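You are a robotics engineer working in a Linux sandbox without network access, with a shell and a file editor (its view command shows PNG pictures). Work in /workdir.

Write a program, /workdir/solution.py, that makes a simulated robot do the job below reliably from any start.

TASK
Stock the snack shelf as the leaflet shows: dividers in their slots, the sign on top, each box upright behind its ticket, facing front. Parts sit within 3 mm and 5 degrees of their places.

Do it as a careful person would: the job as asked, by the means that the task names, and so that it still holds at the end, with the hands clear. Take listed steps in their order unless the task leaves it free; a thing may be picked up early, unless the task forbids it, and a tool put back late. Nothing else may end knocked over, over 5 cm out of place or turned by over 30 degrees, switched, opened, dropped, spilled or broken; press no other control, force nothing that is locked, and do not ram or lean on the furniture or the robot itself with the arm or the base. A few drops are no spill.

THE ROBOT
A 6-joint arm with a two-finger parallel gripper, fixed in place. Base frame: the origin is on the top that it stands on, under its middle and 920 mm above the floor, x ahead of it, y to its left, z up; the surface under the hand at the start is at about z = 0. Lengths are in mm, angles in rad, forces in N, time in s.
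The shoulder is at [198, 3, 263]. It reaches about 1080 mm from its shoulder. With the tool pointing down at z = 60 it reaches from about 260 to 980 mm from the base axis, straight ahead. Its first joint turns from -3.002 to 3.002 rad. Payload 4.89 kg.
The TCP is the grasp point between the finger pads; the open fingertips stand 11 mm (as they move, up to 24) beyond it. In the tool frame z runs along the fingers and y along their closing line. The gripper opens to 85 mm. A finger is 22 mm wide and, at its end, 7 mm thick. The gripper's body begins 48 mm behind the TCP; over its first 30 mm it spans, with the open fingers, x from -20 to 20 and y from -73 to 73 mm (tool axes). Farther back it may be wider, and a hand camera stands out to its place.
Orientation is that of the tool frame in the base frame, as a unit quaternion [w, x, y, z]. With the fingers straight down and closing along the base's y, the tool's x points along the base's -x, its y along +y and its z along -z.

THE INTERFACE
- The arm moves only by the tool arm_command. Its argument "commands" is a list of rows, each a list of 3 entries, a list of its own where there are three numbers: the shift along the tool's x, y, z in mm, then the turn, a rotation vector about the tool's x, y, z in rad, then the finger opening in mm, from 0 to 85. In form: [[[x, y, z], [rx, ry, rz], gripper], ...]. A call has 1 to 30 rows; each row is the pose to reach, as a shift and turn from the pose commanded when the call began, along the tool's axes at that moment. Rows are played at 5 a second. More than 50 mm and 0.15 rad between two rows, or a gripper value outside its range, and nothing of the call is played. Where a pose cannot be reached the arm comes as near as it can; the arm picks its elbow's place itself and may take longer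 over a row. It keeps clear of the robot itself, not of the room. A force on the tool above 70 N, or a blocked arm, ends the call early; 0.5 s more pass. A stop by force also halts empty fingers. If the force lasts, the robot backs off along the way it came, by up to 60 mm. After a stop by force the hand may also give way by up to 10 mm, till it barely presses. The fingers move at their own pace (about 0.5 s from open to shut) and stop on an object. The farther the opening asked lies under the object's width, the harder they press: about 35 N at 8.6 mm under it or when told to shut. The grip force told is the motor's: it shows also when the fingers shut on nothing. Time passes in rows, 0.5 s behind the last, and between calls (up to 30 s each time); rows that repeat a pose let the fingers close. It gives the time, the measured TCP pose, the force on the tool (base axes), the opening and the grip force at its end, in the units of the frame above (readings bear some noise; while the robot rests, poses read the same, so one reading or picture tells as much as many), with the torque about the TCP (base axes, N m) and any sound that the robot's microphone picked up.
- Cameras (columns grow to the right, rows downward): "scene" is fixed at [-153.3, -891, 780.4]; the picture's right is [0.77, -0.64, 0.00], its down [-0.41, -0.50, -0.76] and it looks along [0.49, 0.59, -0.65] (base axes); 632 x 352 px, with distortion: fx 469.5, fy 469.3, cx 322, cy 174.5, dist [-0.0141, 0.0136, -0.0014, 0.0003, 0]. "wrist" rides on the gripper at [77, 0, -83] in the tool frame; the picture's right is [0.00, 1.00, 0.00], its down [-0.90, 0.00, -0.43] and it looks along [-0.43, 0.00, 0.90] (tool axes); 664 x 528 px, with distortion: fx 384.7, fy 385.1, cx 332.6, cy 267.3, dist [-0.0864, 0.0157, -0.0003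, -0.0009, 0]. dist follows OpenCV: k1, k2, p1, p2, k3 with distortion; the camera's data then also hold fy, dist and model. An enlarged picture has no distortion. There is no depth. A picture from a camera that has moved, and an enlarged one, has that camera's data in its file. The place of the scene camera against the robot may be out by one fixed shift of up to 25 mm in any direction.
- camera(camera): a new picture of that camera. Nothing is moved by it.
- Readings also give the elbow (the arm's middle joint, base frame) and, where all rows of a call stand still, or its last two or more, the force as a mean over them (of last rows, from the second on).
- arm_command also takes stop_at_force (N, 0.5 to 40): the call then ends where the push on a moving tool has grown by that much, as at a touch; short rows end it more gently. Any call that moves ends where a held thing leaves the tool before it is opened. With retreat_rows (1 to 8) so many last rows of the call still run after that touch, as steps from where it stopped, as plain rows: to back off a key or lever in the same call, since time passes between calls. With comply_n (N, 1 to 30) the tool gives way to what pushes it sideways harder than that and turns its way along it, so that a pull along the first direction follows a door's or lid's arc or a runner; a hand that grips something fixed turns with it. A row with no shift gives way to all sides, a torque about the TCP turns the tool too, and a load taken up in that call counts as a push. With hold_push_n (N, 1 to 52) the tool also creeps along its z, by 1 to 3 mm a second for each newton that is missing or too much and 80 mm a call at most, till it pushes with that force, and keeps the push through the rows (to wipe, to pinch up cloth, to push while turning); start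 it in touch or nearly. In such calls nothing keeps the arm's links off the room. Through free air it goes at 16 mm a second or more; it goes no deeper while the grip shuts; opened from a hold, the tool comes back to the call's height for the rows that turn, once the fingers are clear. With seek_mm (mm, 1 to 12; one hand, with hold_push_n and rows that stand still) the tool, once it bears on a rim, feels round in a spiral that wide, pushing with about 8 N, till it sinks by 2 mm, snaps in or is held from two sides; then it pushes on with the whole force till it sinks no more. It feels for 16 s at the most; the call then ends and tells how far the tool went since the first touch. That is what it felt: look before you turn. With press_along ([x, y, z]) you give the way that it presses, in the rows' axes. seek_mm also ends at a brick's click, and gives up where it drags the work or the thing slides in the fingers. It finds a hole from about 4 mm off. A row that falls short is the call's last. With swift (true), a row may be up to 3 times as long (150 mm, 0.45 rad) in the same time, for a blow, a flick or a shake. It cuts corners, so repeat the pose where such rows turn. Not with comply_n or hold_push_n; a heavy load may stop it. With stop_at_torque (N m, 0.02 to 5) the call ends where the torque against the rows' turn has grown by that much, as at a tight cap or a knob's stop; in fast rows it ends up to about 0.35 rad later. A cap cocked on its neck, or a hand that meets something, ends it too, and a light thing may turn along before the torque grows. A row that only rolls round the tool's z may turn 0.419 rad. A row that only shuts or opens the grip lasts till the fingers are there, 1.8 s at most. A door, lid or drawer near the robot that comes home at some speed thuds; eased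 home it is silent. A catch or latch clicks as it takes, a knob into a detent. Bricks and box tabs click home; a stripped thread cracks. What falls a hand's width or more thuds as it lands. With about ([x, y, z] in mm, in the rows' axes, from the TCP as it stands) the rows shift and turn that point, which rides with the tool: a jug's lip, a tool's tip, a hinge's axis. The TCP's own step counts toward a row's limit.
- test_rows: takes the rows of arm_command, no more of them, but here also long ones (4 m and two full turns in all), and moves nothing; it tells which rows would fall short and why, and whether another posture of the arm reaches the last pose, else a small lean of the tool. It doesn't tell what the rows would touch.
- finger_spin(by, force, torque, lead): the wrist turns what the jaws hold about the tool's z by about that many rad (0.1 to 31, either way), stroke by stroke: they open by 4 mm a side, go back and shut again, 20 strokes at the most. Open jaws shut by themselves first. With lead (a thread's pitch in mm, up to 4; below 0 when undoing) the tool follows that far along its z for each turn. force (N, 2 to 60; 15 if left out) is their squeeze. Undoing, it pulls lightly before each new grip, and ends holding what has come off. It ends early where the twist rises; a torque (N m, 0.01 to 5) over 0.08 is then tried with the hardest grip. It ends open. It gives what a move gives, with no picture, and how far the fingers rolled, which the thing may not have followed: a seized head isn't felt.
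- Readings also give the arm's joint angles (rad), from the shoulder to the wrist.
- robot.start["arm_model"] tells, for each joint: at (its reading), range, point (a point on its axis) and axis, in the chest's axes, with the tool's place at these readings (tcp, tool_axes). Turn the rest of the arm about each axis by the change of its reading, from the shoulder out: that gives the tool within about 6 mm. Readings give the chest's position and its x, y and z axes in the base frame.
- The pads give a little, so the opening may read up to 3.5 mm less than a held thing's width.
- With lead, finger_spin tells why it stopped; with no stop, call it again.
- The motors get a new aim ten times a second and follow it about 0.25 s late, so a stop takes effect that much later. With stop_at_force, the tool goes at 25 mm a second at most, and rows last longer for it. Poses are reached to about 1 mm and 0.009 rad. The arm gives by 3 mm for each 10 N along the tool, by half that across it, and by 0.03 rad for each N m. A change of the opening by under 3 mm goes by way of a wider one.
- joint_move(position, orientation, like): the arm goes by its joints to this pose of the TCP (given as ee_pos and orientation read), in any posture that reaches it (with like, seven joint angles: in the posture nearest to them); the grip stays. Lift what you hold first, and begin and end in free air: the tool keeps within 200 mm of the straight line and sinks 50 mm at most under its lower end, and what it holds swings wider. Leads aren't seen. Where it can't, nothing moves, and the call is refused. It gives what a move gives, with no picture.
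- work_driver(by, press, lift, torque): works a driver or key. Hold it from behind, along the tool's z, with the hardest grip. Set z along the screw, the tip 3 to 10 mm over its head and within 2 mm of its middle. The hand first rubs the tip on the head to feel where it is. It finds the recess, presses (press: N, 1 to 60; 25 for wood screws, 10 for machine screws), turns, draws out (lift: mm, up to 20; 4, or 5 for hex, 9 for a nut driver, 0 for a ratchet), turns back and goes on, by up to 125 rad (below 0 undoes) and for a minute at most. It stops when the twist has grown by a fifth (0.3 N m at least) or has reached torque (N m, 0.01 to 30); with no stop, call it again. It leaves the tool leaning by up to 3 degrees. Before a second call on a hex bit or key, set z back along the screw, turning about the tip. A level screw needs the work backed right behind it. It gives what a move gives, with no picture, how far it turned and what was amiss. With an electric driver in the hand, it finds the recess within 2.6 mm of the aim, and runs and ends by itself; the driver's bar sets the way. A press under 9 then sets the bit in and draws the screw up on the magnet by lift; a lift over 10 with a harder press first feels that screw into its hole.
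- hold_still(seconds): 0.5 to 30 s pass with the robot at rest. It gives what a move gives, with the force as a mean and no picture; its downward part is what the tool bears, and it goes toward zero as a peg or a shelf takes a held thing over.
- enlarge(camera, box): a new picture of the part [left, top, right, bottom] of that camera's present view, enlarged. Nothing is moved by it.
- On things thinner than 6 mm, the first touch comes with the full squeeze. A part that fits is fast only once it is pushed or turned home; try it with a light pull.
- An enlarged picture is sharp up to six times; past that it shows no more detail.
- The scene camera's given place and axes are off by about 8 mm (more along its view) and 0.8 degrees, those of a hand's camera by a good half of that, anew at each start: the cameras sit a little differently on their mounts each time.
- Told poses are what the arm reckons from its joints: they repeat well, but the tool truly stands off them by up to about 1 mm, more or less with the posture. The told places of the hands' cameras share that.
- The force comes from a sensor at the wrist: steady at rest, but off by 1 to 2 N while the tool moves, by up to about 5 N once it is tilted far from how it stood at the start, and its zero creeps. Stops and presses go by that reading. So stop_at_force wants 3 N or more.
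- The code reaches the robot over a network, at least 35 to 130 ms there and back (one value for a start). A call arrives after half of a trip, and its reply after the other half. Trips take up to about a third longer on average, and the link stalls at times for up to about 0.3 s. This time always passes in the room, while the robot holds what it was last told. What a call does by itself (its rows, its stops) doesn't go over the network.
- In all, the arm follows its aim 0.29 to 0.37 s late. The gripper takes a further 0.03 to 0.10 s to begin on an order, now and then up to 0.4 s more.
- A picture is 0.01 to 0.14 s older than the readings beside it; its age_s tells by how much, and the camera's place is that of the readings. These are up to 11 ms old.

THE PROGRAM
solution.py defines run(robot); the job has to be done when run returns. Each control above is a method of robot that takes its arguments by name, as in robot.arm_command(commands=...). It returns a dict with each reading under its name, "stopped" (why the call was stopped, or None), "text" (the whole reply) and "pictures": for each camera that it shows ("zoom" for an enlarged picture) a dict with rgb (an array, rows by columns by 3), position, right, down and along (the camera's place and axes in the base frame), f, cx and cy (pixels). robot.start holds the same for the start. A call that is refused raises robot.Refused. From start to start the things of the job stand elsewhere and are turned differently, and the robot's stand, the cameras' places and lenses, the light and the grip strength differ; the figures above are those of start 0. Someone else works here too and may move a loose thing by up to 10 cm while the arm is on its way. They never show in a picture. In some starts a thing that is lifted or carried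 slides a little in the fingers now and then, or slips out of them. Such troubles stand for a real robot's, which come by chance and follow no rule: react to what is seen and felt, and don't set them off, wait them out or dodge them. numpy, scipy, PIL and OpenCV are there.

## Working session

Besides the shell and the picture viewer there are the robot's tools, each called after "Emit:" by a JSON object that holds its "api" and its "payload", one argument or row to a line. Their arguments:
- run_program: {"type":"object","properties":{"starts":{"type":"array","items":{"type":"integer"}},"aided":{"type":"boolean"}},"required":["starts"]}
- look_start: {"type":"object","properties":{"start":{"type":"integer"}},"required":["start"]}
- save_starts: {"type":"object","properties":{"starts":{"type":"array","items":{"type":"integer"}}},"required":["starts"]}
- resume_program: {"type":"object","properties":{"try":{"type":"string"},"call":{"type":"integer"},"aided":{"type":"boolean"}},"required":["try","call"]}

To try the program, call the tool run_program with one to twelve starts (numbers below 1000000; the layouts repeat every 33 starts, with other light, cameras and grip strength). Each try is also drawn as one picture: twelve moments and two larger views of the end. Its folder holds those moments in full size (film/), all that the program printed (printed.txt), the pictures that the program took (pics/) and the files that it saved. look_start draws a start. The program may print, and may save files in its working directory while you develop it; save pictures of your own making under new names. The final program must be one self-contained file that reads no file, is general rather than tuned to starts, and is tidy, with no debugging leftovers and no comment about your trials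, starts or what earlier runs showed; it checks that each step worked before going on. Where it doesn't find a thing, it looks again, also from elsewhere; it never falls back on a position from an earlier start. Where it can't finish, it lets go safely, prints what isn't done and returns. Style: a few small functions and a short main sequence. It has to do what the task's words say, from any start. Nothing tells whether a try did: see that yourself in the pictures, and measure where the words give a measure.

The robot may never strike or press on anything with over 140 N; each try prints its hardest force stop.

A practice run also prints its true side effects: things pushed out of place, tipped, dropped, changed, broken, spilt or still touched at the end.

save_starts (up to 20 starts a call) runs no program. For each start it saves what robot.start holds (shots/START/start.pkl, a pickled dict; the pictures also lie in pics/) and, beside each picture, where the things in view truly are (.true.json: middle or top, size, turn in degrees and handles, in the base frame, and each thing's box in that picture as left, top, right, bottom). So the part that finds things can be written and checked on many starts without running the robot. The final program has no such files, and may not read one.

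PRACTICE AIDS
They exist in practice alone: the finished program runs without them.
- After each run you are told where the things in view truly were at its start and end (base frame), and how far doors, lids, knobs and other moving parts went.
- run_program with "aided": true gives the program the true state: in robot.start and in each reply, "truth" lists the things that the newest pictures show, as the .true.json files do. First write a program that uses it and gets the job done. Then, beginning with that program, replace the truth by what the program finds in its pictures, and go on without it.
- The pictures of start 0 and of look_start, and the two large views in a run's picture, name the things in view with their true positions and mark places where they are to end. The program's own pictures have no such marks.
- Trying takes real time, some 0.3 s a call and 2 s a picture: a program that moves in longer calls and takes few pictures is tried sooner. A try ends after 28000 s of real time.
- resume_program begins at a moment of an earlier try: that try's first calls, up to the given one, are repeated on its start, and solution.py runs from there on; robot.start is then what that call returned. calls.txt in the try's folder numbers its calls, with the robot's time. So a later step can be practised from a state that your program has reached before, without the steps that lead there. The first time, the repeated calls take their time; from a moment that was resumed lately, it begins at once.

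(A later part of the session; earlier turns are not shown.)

```bash
cd /workdir; wc -l src/*; cat src/a_geometry.py src/c_arm.py
```

```text
  259 src/a_geometry.py
  284 src/b_vision.py
  177 src/c_arm.py
  503 src/d_job.py
  133 src/z_debug.py
 1356 total
"""Stock the snack shelf as its leaflet shows: dividers, sign, back row, front row.

Things are found by fitting their edges to wrist-camera pictures. Poses are 4 x 4 matrices in
mm, angles are in degrees unless said otherwise. A part's own frame lies in the middle of its
top: x along its width, y to its back, z up. The shelf's lies in the middle of its underside.
"""
from contextlib import suppress
from dataclasses import dataclass, field, replace
from functools import cached_property, lru_cache
from heapq import heappop, heappush
from itertools import groupby, islice, product

import cv2
import numpy as np
from numpy.linalg import inv, norm
from scipy.optimize import least_squares
from scipy.spatial.transform import Rotation


# ---------------------------------------------------------------- geometry

def frame(rotation, position):
    result = np.eye(4)
    result[:3, :3], result[:3, 3] = rotation.as_matrix(), position
    return result


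def pose(x=0, y=0, z=0, yaw=0, pitch=0, roll=0):
    return frame(Rotation.from_euler("ZYX", [yaw, pitch, roll], degrees=True), (x, y, z))


def twist(six):
    """The pose for a shift and a rotation vector."""
    return frame(Rotation.from_rotvec(six[3:], degrees=True), six[:3])


def offset(a, b):
    """Shift and rotation vector from pose a to pose b, in a's axes."""
    step = inv(a) @ b
    return np.r_[step[:3, 3], Rotation.from_matrix(step[:3, :3]).as_rotvec(degrees=True)]


def apply(transform, points):
    return points @ transform[:3, :3].T + transform[:3, 3]


def heading(transform):
    """How far a pose is turned about the vertical, judged by its y axis."""
    return np.degrees(np.arctan2(-transform[0, 1], transform[1, 1]))


def bearing(transform):
    """The direction in which a pose lies from the robot."""
    return np.degrees(np.arctan2(transform[1, 3], transform[0, 3]))


def facing(transform):
    """The pose turned by a quarter, so that its x axis points away from the robot."""
    return transform @ pose(yaw=90 if transform[:2, 1] @ transform[:2, 3] > 0 else -90)


def block(x0, x1, y0, y1, z0, z1):
    return x0, x1, [(y0, z0), (y1, z0), (y1, z1), (y0, z1)]


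def patch(x0, x1, y0, y1, z0=0, z1=0):
    """Points spread over a rectangle."""
    axes = [np.linspace(a, b, 1 + int(abs(b - a) / 2)) for a, b in ((x0, x1), (y0, y1), (z0, z1))]
    return np.array(list(product(*axes)))


class Shape:
    """Convex prisms along x, each (x0, x1, counter-clockwise outline in y and z). On a plain
    shape all faces have one colour."""

    def __init__(self, prisms, spacing=3.0, plain=False):
        points, ways, planes, corners = [], [], [], []
        for x0, x1, outline in prisms:
            ends = [np.array([(x, y, z) for y, z in outline], float) for x in (x0, x1)]
            edges = {(*a, *b) for a, b in zip(*ends)}
            edges |= {(*end[i - 1], *end[i]) for end in ends for i in range(len(end))}
            for a, b in (np.reshape(edge, (2, 3)) for edge in sorted(edges)):
                if norm(b - a) > 1:
                    count = int(np.ceil(norm(b - a) / spacing))
                    points += list(a + np.outer((np.arange(count) + 0.5) / count, b - a))
                    ways += [(b - a) / norm(b - a)] * count
            faces = [(-1, 0, 0, x0), (1, 0, 0, -x1)]
            for a, b in zip(np.roll(ends[0], 1, 0), ends[0]):
                out = np.cross(b - a, (1, 0, 0)) / norm(b - a)
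                faces.append((*out, -out @ a))
            planes.append((faces + faces)[:7])
            corners.append(np.vstack(ends))
        self.points, self.ways = np.array(points), np.array(ways)
        self.planes, self.corners, self.plain = np.array(planes), corners, plain

    def faces(self, where):
        return self.planes @ inv(where)


def distance(points, faces):
    """A lower bound of each point's distance from the solids; below zero inside them."""
    return (faces[..., :3] @ points.T + faces[..., 3:]).max(1).min(0)


def hidden(points, eye, faces):
    """Which points a solid hides from the eye."""
    a = faces[..., :3] @ points.T + faces[..., 3:] + 0.15
    b = faces[..., :3] @ eye[:, None] + faces[..., 3:] + 0.15
    cut = a / (a - b + 1e-12)
    enters = np.where((a > 0) & (b < 0), cut, 0).max(1)
    leaves = np.where((a < 0) & (b > 0), cut, 1).min(1)
    return ((enters < leaves) & ~((a > 0) & (b > 0)).any(1)).any(0)


# ---------------------------------------------------------------- the things

TRAY_FLOOR = 4
WHITE = None
HALF_TURN = pose(yaw=180)
# Each tier of the shelf: the middle of its lane, its floor, its slots, and its boxes from left
# to right as (name, width, height, hue, saturation, the side of the lid that bears the date
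# label, and how far the fingers pinch it: firmly enough, yet without crushing the contents).
TIERS = [
    (20.3, 78, (-103.9, -29.3, 51.3, 113.9),
     [("pretzels", 88, 100, 217, 0.56, 1, 4.2), ("wafers", 66, 96, 50, 0.69, 1, 1.2),
      ("cocoa", 72, 104, 22, 0.46, 1, 4.2), ("oats", 54, 92, 182, 0.49, 1, 4.2),
      ("cheese bites", 78, 100, 3, 0.6, -1, 4.2)]),
    (-54.8, 22, (-137.9, -51.3, 23.3, 119.9),
     [("gummies", 54, 60, 343, 0.33, -1, 2.4), ("mints", 78, 70, 120, 0.39, -1, 4.2),
      ("toffee", 66, 66, 30, 0.7, -1, 4.2), ("fig rolls", 88, 74, 275, 0.41, -1, 2.4),
      ("almonds", 72, 68, 0, 0, 1, 4.2)]),
]
INNER_END, SLOT_DEPTH, SOCKET_Y, SOCKET_TOP, SOCKET_DEPTH = 198.2, 14, 69.4, 112, 26


@dataclass(eq=False)
class Thing:
    name: str
    shape: Shape
    size: tuple                                   # width, thickness, height
    outline: Shape                                # the edges that show while it stands
    top: Shape = None                             # those of them that tell its place best
    skin: np.ndarray = None                       # points in print that show between the fingers
    paint: list = field(default_factory=list)     # (colour, weight, points)
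    lettering: np.ndarray = None                  # points in print that a half turn would miss
    place: np.ndarray = None                      # where it belongs, in the shelf's frame
    socket: float = 0                             # how deep it plugs in there
    reversible: bool = False                      # whether it may go in either way round
    pinch: float = 7                              # how far under its size the fingers shut
    depth: float = 0                              # how far they should reach down its sides
    fallen: bool = False                          # whether it stands in for a part on its side
    at: np.ndarray = None                         # where it was last seen
    near: np.ndarray = None                       # where it was lost from sight
    done: bool = False


def make_shelf():
    end, wall = INNER_END, [(-76.3, 0), (76.3, 0), (76.3, 112), (-1.4, 112), (-76.3, 50)]
    prisms = [(-end - 5, -end, wall), (end, end + 5, wall)]
    for y, floor, slots, _ in TIERS:
        prisms += [block(-end, end, y - 21.8, y - 18, 0, floor + 12),
                   block(-end, end, y + 18, y + 21.8, 0, floor + 12),
                   block(-end, end, y - 18, y + 18, 0, floor)]
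        prisms += [block(x - 2.3, x + 2.3, y - 18, y + 18, floor - 0.5, floor) for x in slots]
    for x in (-70, 70):
        prisms += [block(x - a, x + a, SOCKET_Y - b, SOCKET_Y + b, low, SOCKET_TOP)
                   for a, b, low in ((9.8, 5.2, 0), (6.8, 2.3, SOCKET_TOP - 0.5))]
    shape = Shape(prisms, spacing=5)
    return Thing("shelf", shape, (406, 153, 0), shape)


def make_divider(name, x, y, floor):
    around = [patch(-15, 15, 6, 8), patch(-15, 15, -8, -6),
              patch(20, 28, -2, 2), patch(-28, -20, -2, 2)]
    paint = [(WHITE, 1, patch(-15, 15, -1, 1)), (WHITE, -1, np.vstack(around))]
    whole, upper = (Shape([block(-17, 17, -2, 2, -z, 0)], 1.4, plain=True) for z in (52, 52 - SLOT_DEPTH))
    return Thing(name, whole, (34, 4, 52), upper, upper, None, paint, socket=SLOT_DEPTH, depth=32,
                 place=pose(x, y, floor - SLOT_DEPTH + 52, yaw=90), reversible=True)


def make_sign():
    whole, upper = (Shape([block(-100, 100, -2, 2, -50, 0), block(-76, -64, -2, 2, -z, -50),
                           block(64, 76, -2, 2, -z, -50)], 2) for z in (145, 145 - SOCKET_DEPTH))
    paint = [(WHITE, 1, patch(-98, 98, -1, 1)),
             (WHITE, -0.7, np.vstack([patch(-98, 98, 5, 7), patch(-98, 98, -7, -5)]))]
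    return Thing("sign", whole, (200, 4, 145), upper, upper, None, paint, socket=SOCKET_DEPTH, depth=46,
                 place=pose(0, SOCKET_Y, SOCKET_TOP - SOCKET_DEPTH + 145))


def make_box(name, width, height, hue, saturation, side, pinch, x, y, floor):
    """On a coloured lid the date label and the fold of the flap show as edges."""
    half, label = width / 2 - 0.4, sorted((0.088 * width * side, 0.459 * width * side))
    plain = patch(2 - half, half - 2, -13, -6)
    folds, labels, paint = (-14.6, 14.6), [], [(WHITE, 1, plain)]
    if saturation:
        folds, labels = (-14.6, -12.4, 14.6), [block(*label, -3.5, 9.9, -0.5, 0)]
        paint = [((hue, saturation), 0.7, plain),
                 (WHITE, 0.3, patch(label[0] + 1, label[1] - 1, -2, 9))]
    panels = [block(-half, half, a, b, -height, 0) for a, b in zip(folds, folds[1:])]
    whole = Shape([block(-half, half, -15, 15, -height, 0)])
    skin = np.vstack([patch(2 - half, half - 2, -11, 11)]
                     + [patch(x, x, -11, 11, 3 - height, -3) for x in (-half, half)])
    return Thing(name, whole, (width, 30, height), Shape(panels + labels, 2.5),
                 Shape([block(-half, half, -14.6, 14.6, -0.5, 0)] + labels, 1.5), skin, paint,
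                 patch(6 - half, half - 6, 2.2, 4.4),
                 place=pose(x, y, floor + height), pinch=pinch, depth=40)


@lru_cache
def fallen_forms(part):
    """Stand-ins for a part that lies on another side. Turning their x axis up stands the part
    up, or brings it a quarter turn nearer to that."""
    (x, y, z), (width, _, height), forms = np.eye(3), part.size, []
    sides = [(y, z if width < 80 else x), (x, z)] + [(-z, x)] * (not part.socket)
    for up, new_up in sides * (width < 100):
        axes = np.array([new_up, np.cross(up, new_up), up]).T
        a, b, c = size = tuple(int(side) for side in part.size @ abs(axes))
        inside = pose(z=-height / 2) @ frame(Rotation.from_matrix(axes), up * c / 2)
        shape = Shape([block(-a / 2, a / 2, -b / 2, b / 2, -c, 0)], 2)
        paint = [(part.paint[0][0], 1, patch(2 - a / 2, a / 2 - 2, 2 - b / 2, b / 2 - 2))]
        form = Thing(part.name, shape, size, shape, shape, None, paint, pinch=part.pinch,
                     depth=min(c - 1, 40), socket=part.socket, reversible=part.reversible, fallen=True)
        if part.socket:
            form.place = part.place @ inside
        else:
            form.lettering = apply(inv(inside), patch(6 - width / 2, width / 2 - 6, -4, 4))
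        forms.append(form)
    return forms


def make_steps():
    """The parts of each of the leaflet's steps."""
    dividers, boxes = [], []
    for row, (y, floor, slots, snacks) in zip(("back", "front"), TIERS):
        dividers.append([make_divider(f"{row} divider {i + 1}", x, y, floor)
                         for i, x in enumerate(slots)])
        sides = np.array([-INNER_END - 2, *slots, INNER_END + 2])
        boxes.append([make_box(*snack, x, y, floor)
                      for snack, x in zip(snacks, (sides[:-1] + sides[1:]) / 2)])
    return dividers + [[make_sign()]] + boxes


def fingertip(opening):
    """How far the fingertips stand beyond the TCP."""
    return 24.4 - 13.4 * ((opening - 8) / 77) ** 2


@lru_cache
def hand_shape(opening):
    """Fingers, links and body, then the wrist and the camera, in the tool frame."""
    y, tip, knuckle = opening / 2, fingertip(opening), 62 + 0.13 * opening
    right = [(11, [(y, tip - 38), (y + 7.5, tip - 38), (y + 7.5, tip), (y, tip)]),
             (14, [(y, tip - 56), (y + 31, tip - 51), (y + 7.5, tip - 33), (y, tip - 33)]),
             (20, [(8, -90), (knuckle, -90), (knuckle, -64), (y + 31, tip - 51), (y, tip - 51)])]
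    prisms = [(-x, x, side) for x, outline in right
              for side in (outline, [(-a, b) for a, b in outline[::-1]])]
    prisms += [block(-20, 20, -38, 38, -78, -48), block(-40, 40, -40, 40, -200, -78),
               block(40, 100, -45, 45, -115, -75)]
    return Shape(prisms, spacing=6)


# ---------------------------------------------------------------- the arm

DOWN = pose(pitch=180)      # fingers straight down, the camera toward -x
CRUISE = 118                # whatever crosses the table stays above this height
SAG = 22                    # room for a load to slide down in the fingers
CEILING = 372               # the TCP stays below this one
LIGHT_PINCH = 4             # a lighter pinch than this holds little more than a box's weight


class Trouble(Exception):
    """A step did not work."""


def joints(tool, flipped):
    """The six joint angles (rad) for a tool pose, elbow up, with the wrist flipped or not."""
    wrist = tool[:3, 3] - 242.1 * tool[:3, 2] - (60, 0, 263)
    pan = np.arctan2(wrist[1], wrist[0]) - np.arcsin(134 / max(norm(wrist[:2]), 134))
    ahead, side = np.array([[np.cos(pan), np.sin(pan), 0], [-np.sin(pan), np.cos(pan), 0]])
    sign = -1 if flipped else 1
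    link = sign * np.cross(tool[:3, 2], side)
    link /= norm(link)
    out, up = (wrist - 100 * link) @ ahead, wrist[2] - 100 * link[2]
    elbow = np.arccos(np.clip((out ** 2 + up ** 2 - 425 ** 2 - 392 ** 2) / (2 * 425 * 392), -1, 1))
    lift = np.arctan2(out, up) - np.arctan2(392 * np.sin(elbow), 425 + 392 * np.cos(elbow))
    bend = lift + elbow + np.arctan2(sign * link[2], sign * link @ ahead) - np.pi * flipped
    return np.array([pan, lift, elbow, bend, sign * np.arccos(tool[:3, 2] @ side),
                     np.arctan2(link @ tool[:3, 1], -link @ tool[:3, 0])])


def reachable(tool, flipped, spare=0.0):
    """Whether the joints allow a pose, with so many rad to spare."""
    _, _, elbow, bend, _, roll = joints(tool, flipped)
    off_axis = norm(tool[:2, 3] - 242.1 * tool[:2, 2] - (60, 0))
    return (0.2 < elbow < 2.79 - spare and bend > spare - 1.14 and abs(roll) < 3.03 - 3 * spare
            and off_axis > 145)


def arm_room(tool, flipped):
    """How far the hand keeps from the middle of the upper arm."""
    pan, lift = np.degrees(joints(tool, flipped)[:2])
    upper_arm = pose(60, 0, 263, yaw=pan, pitch=lift) @ pose(y=137)
    points = apply(inv(upper_arm) @ tool, hand_shape(85).points)
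    return norm(np.minimum(points, (np.inf, np.inf, 0)), axis=1).min()


def raised(tool, by=0, to=-np.inf):
    return pose(z=max(by, to - tool[2, 3])) @ tool


def highest(tool, z, flipped):
    """The tool raised as near to the height z as the joints allow."""
    lifted = (raised(tool, to=height) for height in np.arange(z, tool[2, 3], -10))
    return next((up for up in lifted if reachable(up, flipped, 0.01)), tool)


def line(a, b, flipped, step=42):
    """Poses from a to b, on an arc round the base, turning the way that the wrist allows."""
    change = np.degrees(joints(b, flipped) - joints(a, flipped))
    swing, turn = bearing(b) - bearing(a), heading(b) - heading(a)
    turn += 360 * round((change[0] - change[5] - turn) / 360)
    tilt = offset(a, pose(yaw=-turn) @ b)[3:]
    shift = (pose(yaw=-swing) @ b - a)[:3, 3]
    length = np.hypot(norm(shift), np.radians(swing) * max(norm(a[:2, 3]), norm(b[:2, 3])))
    count = 1 + int(max(length, 6 * (abs(turn) + norm(tilt))) / step)
    path = []
    for t in np.arange(1, count + 1) / count:
        path.append(pose(yaw=t * turn) @ a @ twist([0, 0, 0, *t * tilt]))
        path[-1][:3, 3] = apply(pose(yaw=t * swing), a[:3, 3] + t * shift)
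    return path


def through(stations, flipped, step=42):
    return [tool for a, b in zip(stations, stations[1:]) if not np.allclose(a, b)
            for tool in line(a, b, flipped, step)]


def gap(shape, where, things):
    """How near a shape at that pose comes to the things."""
    points, faces, least = apply(where, shape.points), shape.faces(where), 99
    for thing in things:
        if norm(thing.at[:2, 3] - where[:2, 3]) < thing.size[0] / 2 + 150:
            least = min(least, distance(points, thing.shape.faces(thing.at)).min(),
                        distance(apply(thing.at, thing.shape.points), faces).min())
    return least


class Arm:
    def __init__(self, robot):
        self.robot, self.mount, self.opening = robot, np.eye(4), 85
        self.read(robot.start)

    def call(self, control, **arguments):
        try:
            return getattr(self.robot, control)(**arguments)
        except self.robot.Refused as refusal:
            raise Trouble(f"{control} was refused: {refusal}") from refusal

    def read(self, reply):
        self.tool = frame(Rotation.from_quat(np.roll(reply["orientation"], -1)), reply["ee_pos"])
        self.width, self.flipped = reply["width"], reply["joint angles"][5] < 0
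        self.holding = self.width > 1 and reply["grasp_force"] > 0.3
        return reply.get("stopped")

    def rows(self, path):
        rows, turn = [], np.zeros(3)
        for step in (offset(self.tool, tool) for tool in path):
            long_way = step[3:] * (1 - 360 / (norm(step[3:]) + 1e-9))
            turn = min(step[3:], long_way, key=lambda one: norm(one - turn))
            rows.append([step[:3].tolist(), np.radians(turn).tolist(), float(self.opening)])
        return rows

    def allows(self, *paths):
        """Ask the robot whether it can follow paths, one after the other, without meeting itself."""
        sparse = [tool for path in paths
                  for tool in path[::-1][::1 + len(path) // (30 // len(paths))][::-1]]
        rows = [row for row in self.rows(sparse) if norm(row[1]) < 5.9]     # a full turn has no axis
        return "every row" in self.call("test_rows", commands=rows)["text"]

    def follow(self, path, **stops):
        """Play a path; gives the reason if it was stopped."""
        for first in range(0, len(path), 24):
            piece = path[first:first + 24]
            rows = self.rows(piece + piece[-1:])
            stopped = self.read(self.call("arm_command", commands=rows, **stops))
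            if stopped or norm(offset(piece[-1], self.tool)) > 6 + len(piece) / 4:
                return stopped or "the arm fell short"
        return None

    def play(self, path, **stops):
        stopped = self.follow(path, **stops)
        if stopped:
            raise Trouble(stopped)

    def move(self, goal, step=42, **stops):
        self.play(line(self.tool, goal, self.flipped, step), **stops)

    def descend(self, goal, above, step, force):
        """Go over a goal, then down to so far above it; tells whether a touch came first."""
        stations = [self.tool, raised(goal, to=self.tool[2, 3]), raised(goal, above)]
        return bool(self.follow(through(stations, self.flipped, step), stop_at_force=force))

    def grip(self, opening):
        self.opening = np.clip(opening, 0, 85)
        return self.follow([self.tool] * 2)

    def held_fast(self, way):
        """Whether the load resists a small move sideways, as it does in a socket."""
        start = raised(self.tool, 1.5)
        self.move(start)
        stopped = self.follow(line(start, pose(*5 * way) @ start, self.flipped, 0.7), stop_at_force=4)
        self.move(start)
        return bool(stopped) and self.holding

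    def feel_in(self):
        """Press down and feel round for the opening that the held part has missed."""
        self.read(self.call("arm_command", commands=self.rows([self.tool] * 10), hold_push_n=8,
                            seek_mm=4, press_along=(-self.tool[2, :3]).tolist()))

    def flip_wrist(self):
        angles = np.insert(joints(self.tool, not self.flipped), 2, 0)
        quaternion = np.roll(Rotation.from_matrix(self.tool[:3, :3]).as_quat(), 1)
        self.read(self.call("joint_move", position=self.tool[:3, 3].tolist(),
                            orientation=quaternion.tolist(), like=angles.tolist()))

    def look(self, at=None):
        """A view from where the hand is; enlarged round a point, if one is given."""
        picture = self.call("camera", camera="wrist")["pictures"]["wrist"]
        view = View(picture, self.tool, self.width, self.mount)
        if at is not None:
            size = np.array(picture["rgb"].shape[1::-1])
            corner = np.clip(view.project(at[None])[0] - MARGIN - size / 6, 0, size * 2 / 3)
            box = np.r_[corner, corner + size / 3].astype(int).tolist()
            picture = self.call("enlarge", camera="wrist", box=box)["pictures"]["zoom"]
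            view = View(picture, self.tool, self.width, self.mount)
        return view
```

```bash
cd /workdir; cat src/d_job.py
```

```text
# ---------------------------------------------------------------- planning

@dataclass
class Plan:
    """How a part is taken and where it is set down."""
    cost: float
    flipped: bool
    span: int               # the part's size between the pads
    grasp: np.ndarray       # the tool's pose in the part's frame
    twin: np.ndarray        # the half turn, if any, by which the part is taken the other way round
    seat: np.ndarray        # the part's pose as it is set down
    final: bool = True      # whether that is its place on the shelf

    def pick(self, part):
        return part.at @ self.twin @ self.grasp


def overhead(x, y, z=340):
    """The tool pose with the camera looking straight down, the fingers leading to the left."""
    return pose(x, y, z, yaw=np.degrees(np.arctan2(y, x)) + 90, pitch=25) @ DOWN


@lru_cache
def grasps(part):
    """Ways to hold a part from above, as (cost, span, tool pose in the part's frame)."""
    width, thickness, _ = part.size
    grips = [(0, thickness, yaw) for yaw in (0, 180) if thickness < 80]
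    grips += [(4, width, yaw) for yaw in (90, 270) if width < (80 if part.fallen else 40)]
    tilts = range(-60, 61, 10) if part.fallen else range(-40, 41, 10)
    shifts, found = (0,) if part.socket and not part.fallen else (0, -12, 12), []
    for (cost, span, yaw), tilt, shift, less in product(grips, tilts, shifts, range(0, 25, 4)):
        sin, cos = np.sin(np.radians(abs(tilt))), np.cos(np.radians(tilt))
        depth = part.depth - less - 11 * sin
        touch = min(38, depth / cos) / 2        # from the fingertips to the middle of the contact
        tool = (pose(yaw=yaw) @ pose(shift, 0, touch * cos - depth, pitch=tilt) @ DOWN
                @ pose(z=touch - fingertip(span)))
        if (depth > 11 or not less) and distance(part.shape.points, hand_shape(span + 16).faces(tool)).min() > 6:
            shallow = less / 3 + max(0, 28 - depth) ** 2 / 14
            off_centre = abs(shift) / min(part.pinch, LIGHT_PINCH)
            found.append((cost + abs(tilt / 10) ** 1.5 + off_centre + shallow, span, tool))
    return found


def leaning(part, lean):
    """A part tipped to its front about its foot."""
    height = part.size[2]
    rise = part.size[1] / 2 * np.sin(np.radians(abs(lean)))
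    return pose(z=rise - height, roll=lean) @ pose(z=height)


def plans(part, seats, things):
    """Ways to bring a part to one of the (cost, seat) pairs that the joints and the things
    around allow, roughly the best first."""
    room = lru_cache(None)(lambda span, tool: gap(hand_shape(span), np.frombuffer(tool).reshape(4, 4), things))
    twins, waiting = [np.eye(4)] + [HALF_TURN] * part.reversible, []
    options = [Plan(cost + extra + 2 * flipped, flipped, span, grasp, twin, seat)
               for (cost, span, grasp), (extra, seat), twin, flipped
               in product(grasps(part), seats, twins, (False, True)) if seat[2] @ grasp[:, 2] < -0.6]
    for number, plan in enumerate(sorted(options, key=lambda one: one.cost)):
        while waiting and waiting[0][0] <= plan.cost:
            yield heappop(waiting)[2]
        ends = plan.pick(part), plan.seat @ plan.grasp
        if all(reachable(tool, plan.flipped, 0.03) for tool in (*ends, raised(ends[0], 60))):
            to_arm = min(arm_room(tool, plan.flipped) for tool in ends)
            to_things = np.array([room(plan.span, tool.tobytes()) for tool in ends])
            lowest = min(apply(tool, np.vstack(hand_shape(plan.span).corners[6:]))[:, 2].min() for tool in ends)
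            if to_arm > 55 and to_things.min() > 4 and lowest > 16:
                roll = joints(ends[1], plan.flipped)[5] - joints(ends[0], plan.flipped)[5]
                plan.cost += (max(0, 85 - to_arm) / 6 + (np.maximum(12 - to_things, 0) ** 2).sum() / 9
                              + abs(roll) / 4)
                heappush(waiting, (plan.cost, number, plan))
    yield from (plan for _, _, plan in sorted(waiting))


def hover(part, seat, held, flipped, things):
    """The tool pose above a seat that keeps the part clear of all, even if it has slid down."""
    lift = next(lift for lift in range(10, 400, 5) if gap(part.shape, raised(seat, lift), things) > 10)
    tool = seat @ inv(held)
    return highest(tool, tool[2, 3] + lift + SAG, flipped)


def routes(start, goal, flipped, moving, things):
    """Clear ways from start to goal, the lowest first: up, across and down. `moving` holds the
    hand and its load as (shape, pose in the tool frame)."""
    hang = max(tool[2, 3] - apply(tool @ on, shape.points)[:, 2].min()
               for tool in (start, goal) for shape, on in moving)
    detours = [None, (pose(yaw=(bearing(start) + bearing(goal)) / 2) @ pose(480))[:2, 3]]
    detours += [thing.at[:2, 3] + facing(thing.at)[:2, :2] @ (-65, side)
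                for thing in things if thing.name == "shelf" for side in (-270, 270)]
    for sag in (SAG, 0)[len(moving) == 1:]:
        for z, detour in product(np.arange(CRUISE + hang + sag, CEILING, 20), detours):
            across = [start, goal]
            if detour is not None:
                across.insert(1, pose(*detour - goal[:2, 3]) @ goal)
            across = [highest(tool, z, flipped) for tool in across]
            path = through([start, *across, goal], flipped) or [goal]
            if (min(tool[2, 3] for tool in across) > CRUISE + hang - 15
                    and all(reachable(tool, flipped) for tool in path)
                    and all(gap(shape, raised(tool @ on, -drop), things) > 9
                            for tool in through(across, flipped, 15)
                            for (shape, on), drop in zip(moving, (0, sag)))):
                yield path


# ---------------------------------------------------------------- the job

class Job:
    def __init__(self, robot):
        self.arm, self.shelf, self.steps = Arm(robot), make_shelf(), make_steps()
        self.parts = sum(self.steps, [])
        self.spots = []                     # bare places on the table
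        self.load, self.held = None, None   # the part in the fingers and its pose in the tool frame
        self.taken = None                   # that pose, and a view, from when a box was taken
        self.span = 0                       # the load's size between the pads

    def things(self, *without):
        """What is known to stand on the table."""
        return [thing for thing in [self.shelf] + self.parts
                if thing.at is not None and thing is not self.load and thing not in without]

    def screens(self, *without):
        """The solids that may hide something from the camera."""
        faces = [thing.shape.faces(thing.at) for thing in self.things(*without)]
        if self.load and self.load not in without:
            faces.append(self.load.shape.faces(self.arm.tool @ self.held))
        return faces

    def lose(self, part, near):
        """Forget where a part, or the one that it stands in for, is."""
        part = next(one for one in self.parts if one.name == part.name)
        part.at, part.done, part.near = None, False, near[:2, 3]

    def vacant(self, part, where):
        """Whether a part may be at a pose without being, or being in, something else."""
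        middle = apply(where, np.array([[0, 0, -part.size[2] / 2]]))
        return gap(part.outline, where, self.things()) > -4 and all(
            distance(middle, faces) > 1 for faces in self.screens(self.shelf))

    # ------------------------------------------------------------ getting about

    def travel(self, *goals):
        """Go to the first of the goals that can be reached."""
        arm = self.arm
        moving = [(hand_shape(round(max(arm.width, arm.opening))), np.eye(4))]
        if self.load:
            moving.append((self.load.shape, self.held))
        for goal in goals:
            while gap(moving[0][0], goal, self.things()) < 10:
                goal = raised(goal, 10)
            ways = routes(arm.tool, goal, arm.flipped, moving, self.things())
            for path in filter(arm.allows, islice(ways, 8)):
                return arm.play(path)
        raise Trouble("there is no way there")

    def set_wrist(self, flipped):
        """Flip the wrist high above the table, where both postures reach."""
        if flipped != self.arm.flipped:
            self.travel(*(pose(yaw=around) @ pose(450, 0, 340, pitch=-20) @ pose(yaw=yaw) @ DOWN
                          for around in (35, 0, 60) for yaw in (-90, 90)))
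            self.arm.flip_wrist()

    # ------------------------------------------------------------ finding things

    def look_from(self, tools, at=None):
        """Views from those of the tool poses that can be reached."""
        self.set_wrist(False)
        self.arm.opening, views = 85, []
        for tool in tools:
            with suppress(Trouble):
                self.travel(tool)
                views.append(self.arm.look(at))
        if not views:
            raise Trouble("there is no way to look at it")
        return views

    def look_round(self, radius):
        bearings = np.radians(np.linspace(-70, 90, 9))
        return self.look_from([overhead(radius * np.cos(b), radius * np.sin(b)) for b in bearings])

    def look_about(self, centre, at=None):
        """Look down on a place from four sides."""
        middle = pose(yaw=bearing(pose(*centre))) @ pose(np.clip(norm(centre), 420, 500))
        return self.look_from([overhead(*(middle @ pose(x, y + 35))[:2, 3])
                               for x, y in ((-80, -110), (80, -110), (80, 110), (-80, 110))], at)

    def look_at(self, part, grasp, aside=False):
        """Look at a part from above a grasp, or from a little to the side of that."""
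        z = max(grasp[2, 3] + max(75, 0.6 * part.size[0]), CRUISE + 28)
        shift = aside * (part.size[2] + 90) / 3
        edge_on = [grasp]
        if abs(grasp[:3, 1] @ part.at[:3, 1]) < 0.7 and not part.fallen:
            edge_on = [pose(*grasp[:3, 3], heading(grasp) + turn) @ DOWN for turn in (90, -90)]
        tools = [highest(tool @ pose(y=y), z, self.arm.flipped) for tool in edge_on for y in {shift, -shift}]
        self.arm.opening = 85 if part.fallen else 60
        self.travel(*sorted(tools, key=lambda tool: abs(norm(tool[:2, 3]) - 420)))
        return self.arm.look()

    def find_shelf(self, views):
        """Find the shelf, then settle its pose and the camera's from four closer views."""
        shelf = self.shelf
        for guess in search(shelf, views, pose(350), 500, 5, keep=2):
            shelf.at = guess
            close = self.look_from([facing(shelf.at) @ pose(*stand) @ DOWN for stand in
                                    [(30, -40, 250, 90, 0), (70, -100, 250, 0, 20),
                                     (70, 100, 250, 0, 20), (30, 40, 250, -90, 0)]])
            calibrate(shelf, close)
            if fit(shelf.shape, shelf.at, close, np.zeros(6), [1.5])[1] > 0.5:
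                return True
            self.arm.mount[:] = np.eye(4)
        shelf.at = None
        return False

    def survey(self):
        """Find the shelf and the parts. The small ones, which hide least, come last."""
        views = next((views for views in map(self.look_round, (470, 540)) if self.find_shelf(views)), None)
        if not views:
            raise Trouble("the shelf was not found")
        self.spots = bare_spots(self.shelf, views)[:4]
        for size, alike in groupby(sorted(self.parts, key=lambda p: p.size[::-1], reverse=True),
                                   key=lambda p: p.size):
            alike = list(alike)
            guess = pose(300, 0, TRAY_FLOOR + size[2], yaw=-90)
            for _, where in sightings(alike[0], views, guess, 750, self.screens(), 4 * len(alike)):
                if alike and self.vacant(alike[0], where):
                    alike.pop(0).at = where

    def candidates(self, forms, views, centre, radius):
        """Where a part may be in one of its forms, as (rating, form, pose), the best first."""
        guesses = [(forms[0], self.shelf.at @ forms[0].place, 10)]
        for form in forms:
            floors = [2] + [tier[1] for tier in TIERS] * (form.size[2] < 10)
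            guesses += [(form, pose(*centre, floor + form.size[2]), radius) for floor in floors]
        found = [(rating, form, where) for form, guess, reach in guesses for rating, where
                 in sightings(form, views, guess, reach, self.screens(), 3, (3, 4, 4))
                 if self.vacant(form, where)]
        return sorted(found, key=lambda one: -one[0])

    def seek(self, part):
        """Find a part again: round where it was lost, else standing anywhere on the table. Gives
        the part if it stands, else a stand-in for it."""
        for local in (True, False)[part.near is None:]:
            forms = [part] + fallen_forms(part) * local
            views = self.look_about(part.near) if local else self.look_round(500)
            found = self.candidates(forms, views, *((part.near, 220) if local else ((300, 0), 750)))
            for _, _, rough in found[:2]:
                close = self.look_about(rough[:2, 3], rough[:3, 3])
                for rating, form, where in self.candidates(forms, close, rough[:2, 3], 40)[:1]:
                    if rating > 0.5:
                        form.at = where
                        return form
        raise Trouble("it was not found")

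    def track_shelf(self, view):
        """Bring the poses of the shelf and of what it bears up to date; gives how they moved."""
        shelf, others = self.shelf, self.screens(self.shelf)
        where, support = fit(shelf.shape, shelf.at, [view], (2, 2, 0.3, 0, 0, 0.2), (3, 1.5), others)
        if support < 0.5:
            where, support = max((fit(shelf.shape, start, [view], (3, 3, 0.3, 0, 0, 1), others=others)
                                  for start in search(shelf, [view], shelf.at, 120, 2, turn=30)),
                                 key=lambda one: one[1])
        if support < 0.45:
            raise Trouble("the shelf is not where it was")
        moved = pose(*where[:3, 3], heading(where)) @ inv(shelf.at)
        for thing in [shelf] + [part for part in self.parts if part.done]:
            thing.at = moved @ thing.at
        return moved

    def in_place(self, part, views):
        """Whether views from above show a part in its place. White boxes show fewer edges."""
        place, others = self.shelf.at @ part.place, self.screens(part)
        if part.socket:
            return any(norm(offset(place, where)) < 7
                       for _, where in sightings(part, views, place, 4, others, 1, (0.3, 2, 0)))
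        where, support = fit_top(part, place, views[-1:], others)
        miss = offset(place, where)
        return support > (0.6 if part.paint[0][0] else 0.4) and norm(miss[:2]) < 3.2 and abs(miss[5]) < 5

    # ------------------------------------------------------------ choosing a plan

    def shelf_seats(self, part):
        """The part's place. A box may go in leaning a little, to keep the hand clear; it then
        starts a little to the front, as it rocks back when it is let go."""
        return [(lean ** 2 / 16, self.shelf.at @ part.place @ pose(y=-lean / 8) @ leaning(part, lean))
                for lean in ((0,) if part.socket else (0, 3, 5, 7, 9))]

    def table_seats(self, rest):
        """The bare places on the table, for a part that rests there in the given way."""
        return [(rank, pose(*spot, yaw=yaw) @ rest)
                for rank, spot in enumerate(self.spots) for yaw in range(0, 360, 45)]

    def seats(self, part):
        """Where a part may go next, as (final, seats), the most useful first: to its place or
        turned up on the table, else just out into the open."""
        width, _, height = part.size
        if part.place is None:
            yield False, self.table_seats(pose(z=width / 2, pitch=-90) @ pose(z=height / 2))
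        else:
            yield True, self.shelf_seats(part)
        if part.fallen or not (part.socket or min(norm(self.spots - part.at[:2, 3], axis=1)) < 15):
            yield False, self.table_seats(pose(z=height))

    def workable(self, part, plan):
        """Whether the arm can carry out a plan, with a little to spare toward its base."""
        arm, things, held = self.arm, self.things(part), inv(plan.grasp)
        pick, put = plan.pick(part), plan.seat @ plan.grasp
        over = hover(part, plan.seat, held, plan.flipped, things)
        moving = [(hand_shape(plan.span), np.eye(4)), (part.shape, held)]
        carry = next(routes(pick, over, plan.flipped, moving, things), None)
        if not carry:
            return False
        self.set_wrist(plan.flipped)
        fetch = next(routes(arm.tool, pick, arm.flipped, [(hand_shape(60), np.eye(4))], things), None)
        inward = pose(*-6 * put[:2, 3] / norm(put[:2, 3]))
        return fetch and arm.allows(fetch, carry, [inward @ over], [inward @ put])

    def choose(self, part):
        """The best workable plan, to the shelf or else to the table. Among like ones, those that
        need no flip of the wrist go first."""
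        for final, seats in self.seats(part):
            tried = {False: [], True: []}
            for _, band in groupby(plans(part, seats, self.things(part)), lambda one: one.cost // 4):
                for plan in sorted(band, key=lambda one: one.flipped != self.arm.flipped):
                    wrists = np.array([(tool @ pose(60, 0, -160))[:3, 3]
                                       for tool in (plan.pick(part), plan.seat @ plan.grasp)])
                    if all(norm(wrists - others, axis=1).max() > 9 for others in tried[plan.flipped]):
                        if self.workable(part, plan):
                            return replace(plan, final=final)
                        tried[plan.flipped].append(wrists)
        raise Trouble("there is no way to take it")

    # ------------------------------------------------------------ handling

    def approach(self, part):
        """Go above the part, and look until it is where the plan has it."""
        for _ in range(3):
            plan, expected = self.choose(part), part.at
            views = [self.look_at(part, plan.pick(part), aside)
                     for aside in ((True, False) if part.socket else (False,))]
            seen = sightings(part, views, expected, 12, self.screens(part), 2)
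            if part.fallen:
                seen = [one for one in seen if norm(offset(expected, one[1])) < 20]
            if not seen:
                break
            part.at = fit_top(part, seen[0][1], views, self.screens(part))[0]
            if norm(offset(expected, part.at)) < 6:
                return plan
        self.lose(part, expected)
        raise Trouble("it is not where it was seen")

    def opening(self, part, span, tool, most):
        """How wide the fingers may open round a part without touching its neighbours."""
        return min(span + np.clip(gap(hand_shape(span), tool, self.things(part)), 5, most), 85)

    def pick(self, part, plan):
        arm, grasp = self.arm, plan.pick(part)
        arm.opening = wide = self.opening(part, plan.span, grasp, 14)
        arm.move(raised(grasp, to=arm.tool[2, 3]), 15)
        if part.size[2] < 10:       # too thin to judge its height by sight: feel for the table
            arm.follow(line(arm.tool, raised(grasp, -6), arm.flipped, 3), stop_at_force=4)
            arm.move(raised(arm.tool, 1.5))
        else:
            arm.move(grasp, 5, stop_at_force=6)
        if arm.grip(plan.span - part.pinch) or not arm.holding or abs(arm.width - plan.span + 3) > 7:
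            arm.grip(max(wide, arm.width + 4))
            if part.pinch < LIGHT_PINCH:
                part.pinch *= 1.3
            raise Trouble("the grasp missed")
        x, _, z = offset(grasp, arm.tool)[:3]
        self.load, self.held, self.span = part, pose(-x, 0, -z) @ inv(plan.grasp), plan.span
        self.taken = None if part.skin is None else (self.held, arm.look())
        width = arm.width
        arm.move(raised(arm.tool, 25), 8)
        if arm.width < width - 1.5:
            self.drop()
            raise Trouble("the fingers slid off it")

    def check_hold(self, view):
        """Measure how the load sits in the fingers: it may have slid, or turned at a bump."""
        held, marks = fit_hold(self.load, *self.taken, view) if self.taken else (self.held, 0)
        if marks > 12:
            self.held = held
        elif not self.arm.holding:
            raise Trouble("it left the fingers")

    def plug_in(self, seat):
        """Lower the load into a socket, feeling for it if need be; tells whether it is home."""
        arm, part, goal = self.arm, self.load, seat @ inv(self.held)
        above = lambda: arm.tool[2, 3] - goal[2, 3]
        if not arm.descend(goal, part.socket + 20, 5, 6):
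            arm.descend(goal, -13, 2.5, 6)
        for _ in range(3):
            if arm.holding and above() > 4:
                arm.feel_in()
            if not arm.holding or above() < -12:
                return False
            if above() < 4 or arm.held_fast(seat[:3, np.argmin(part.size)]):
                return True
        return False

    def set_down(self, seat):
        """Lower the load until it bears; tells whether it then rests squarely on the seat."""
        arm, goal = self.arm, seat @ inv(self.held)
        if not arm.descend(goal, 50, 5, 4):
            arm.descend(goal, -1 if self.taken else -8, 4, 4)
        self.check_hold(arm.look())
        miss = offset(seat, arm.tool @ self.held)
        return not self.taken or (miss[2] < 5 and abs(miss[4]) < 4)

    def put(self, seat, final):
        """Bring the load over a seat and lower it in. A bump tips it; then try a little aside."""
        arm, part, aside = self.arm, self.load, 0
        lower = self.plug_in if part.socket and (final or not part.fallen) else self.set_down
        for _ in range(4):
            self.travel(hover(part, seat, self.held, arm.flipped, self.things()))
            view = arm.look()
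            self.check_hold(view)
            if final:
                seat = self.track_shelf(view) @ seat
            if lower(seat @ pose(aside)):
                return self.release(self.shelf.at @ part.place if final else seat)
            if self.taken:
                aside += 1.3 * np.sign(offset(seat, arm.tool @ self.held)[4])
        raise Trouble("it does not go in")

    def release(self, rest):
        arm, part = self.arm, self.load
        part.at, self.load = rest, None
        if part.fallen:
            self.lose(part, rest)
        arm.grip(self.opening(part, self.span, arm.tool, 10))
        arm.move(raised(arm.tool, 55), 12)

    def drop(self):
        """Open the fingers on a load that has slipped, or that has nowhere to go."""
        self.lose(self.load, self.arm.tool)
        self.load = None
        self.arm.grip(self.span + 10)

    def verify(self, part, grasp):
        """Look whether the part stands in its place, from a second side if in doubt."""
        part.at, views = self.shelf.at @ part.place, []
        for aside in (False, True):
            views.append(self.look_at(part, grasp, aside))
            if self.in_place(part, views):
                part.done = True
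                return
        self.lose(part, part.at)
        raise Trouble("it is not in its place")

    def stock(self, part):
        """Bring a part to its place, by way of the bare table if it cannot go there as it lies."""
        for _ in range(4):
            form = self.seek(part) if part.at is None else part
            if form is part and norm(offset(self.shelf.at @ part.place, part.at)) < 3.2:
                part.done = True
                return
            plan = self.approach(form)
            self.pick(form, plan)
            self.put(plan.seat, plan.final)
            if plan.final:
                return self.verify(part, form.at @ plan.grasp)
        raise Trouble("it does not stand up")

    def recover(self):
        """Set down what is still held, and get the hand clear."""
        arm, part = self.arm, self.load
        if part:
            turn = heading(arm.tool @ self.held)
            seats = [pose(*spot, part.size[2], turn) for spot in self.spots]
            for seat in [part.at] * 2 if part.socket and not part.fallen else seats:
                if self.load and arm.holding:
                    with suppress(Trouble):
                        self.put(seat, final=False)
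        if self.load:
            self.drop()
        arm.follow(line(arm.tool, highest(arm.tool, arm.tool[2, 3] + 60, arm.flipped), arm.flipped, 12))

    def withdraw(self):
        """Lift the hand high above the shelf."""
        self.look_from([overhead(*(pose(yaw=bearing(self.shelf.at)) @ pose(420, 35))[:2, 3])])

    def attempt(self, name, action, *arguments):
        """Do something, and recover if it does not work."""
        try:
            action(*arguments)
        except Trouble as trouble:
            print(f"{name}: {trouble}")
            with suppress(Trouble):
                self.recover()


def run(robot):
    job = Job(robot)
    job.attempt("survey", job.survey)
    if job.spots:
        for step in job.steps:
            for part in 2 * [part for part in step for _ in range(2)]:
                if not part.done:
                    job.attempt(part.name, job.stock, part)
        job.attempt("withdrawal", job.withdraw)
    print("Not done:", [part.name for part in job.parts if not part.done])
```

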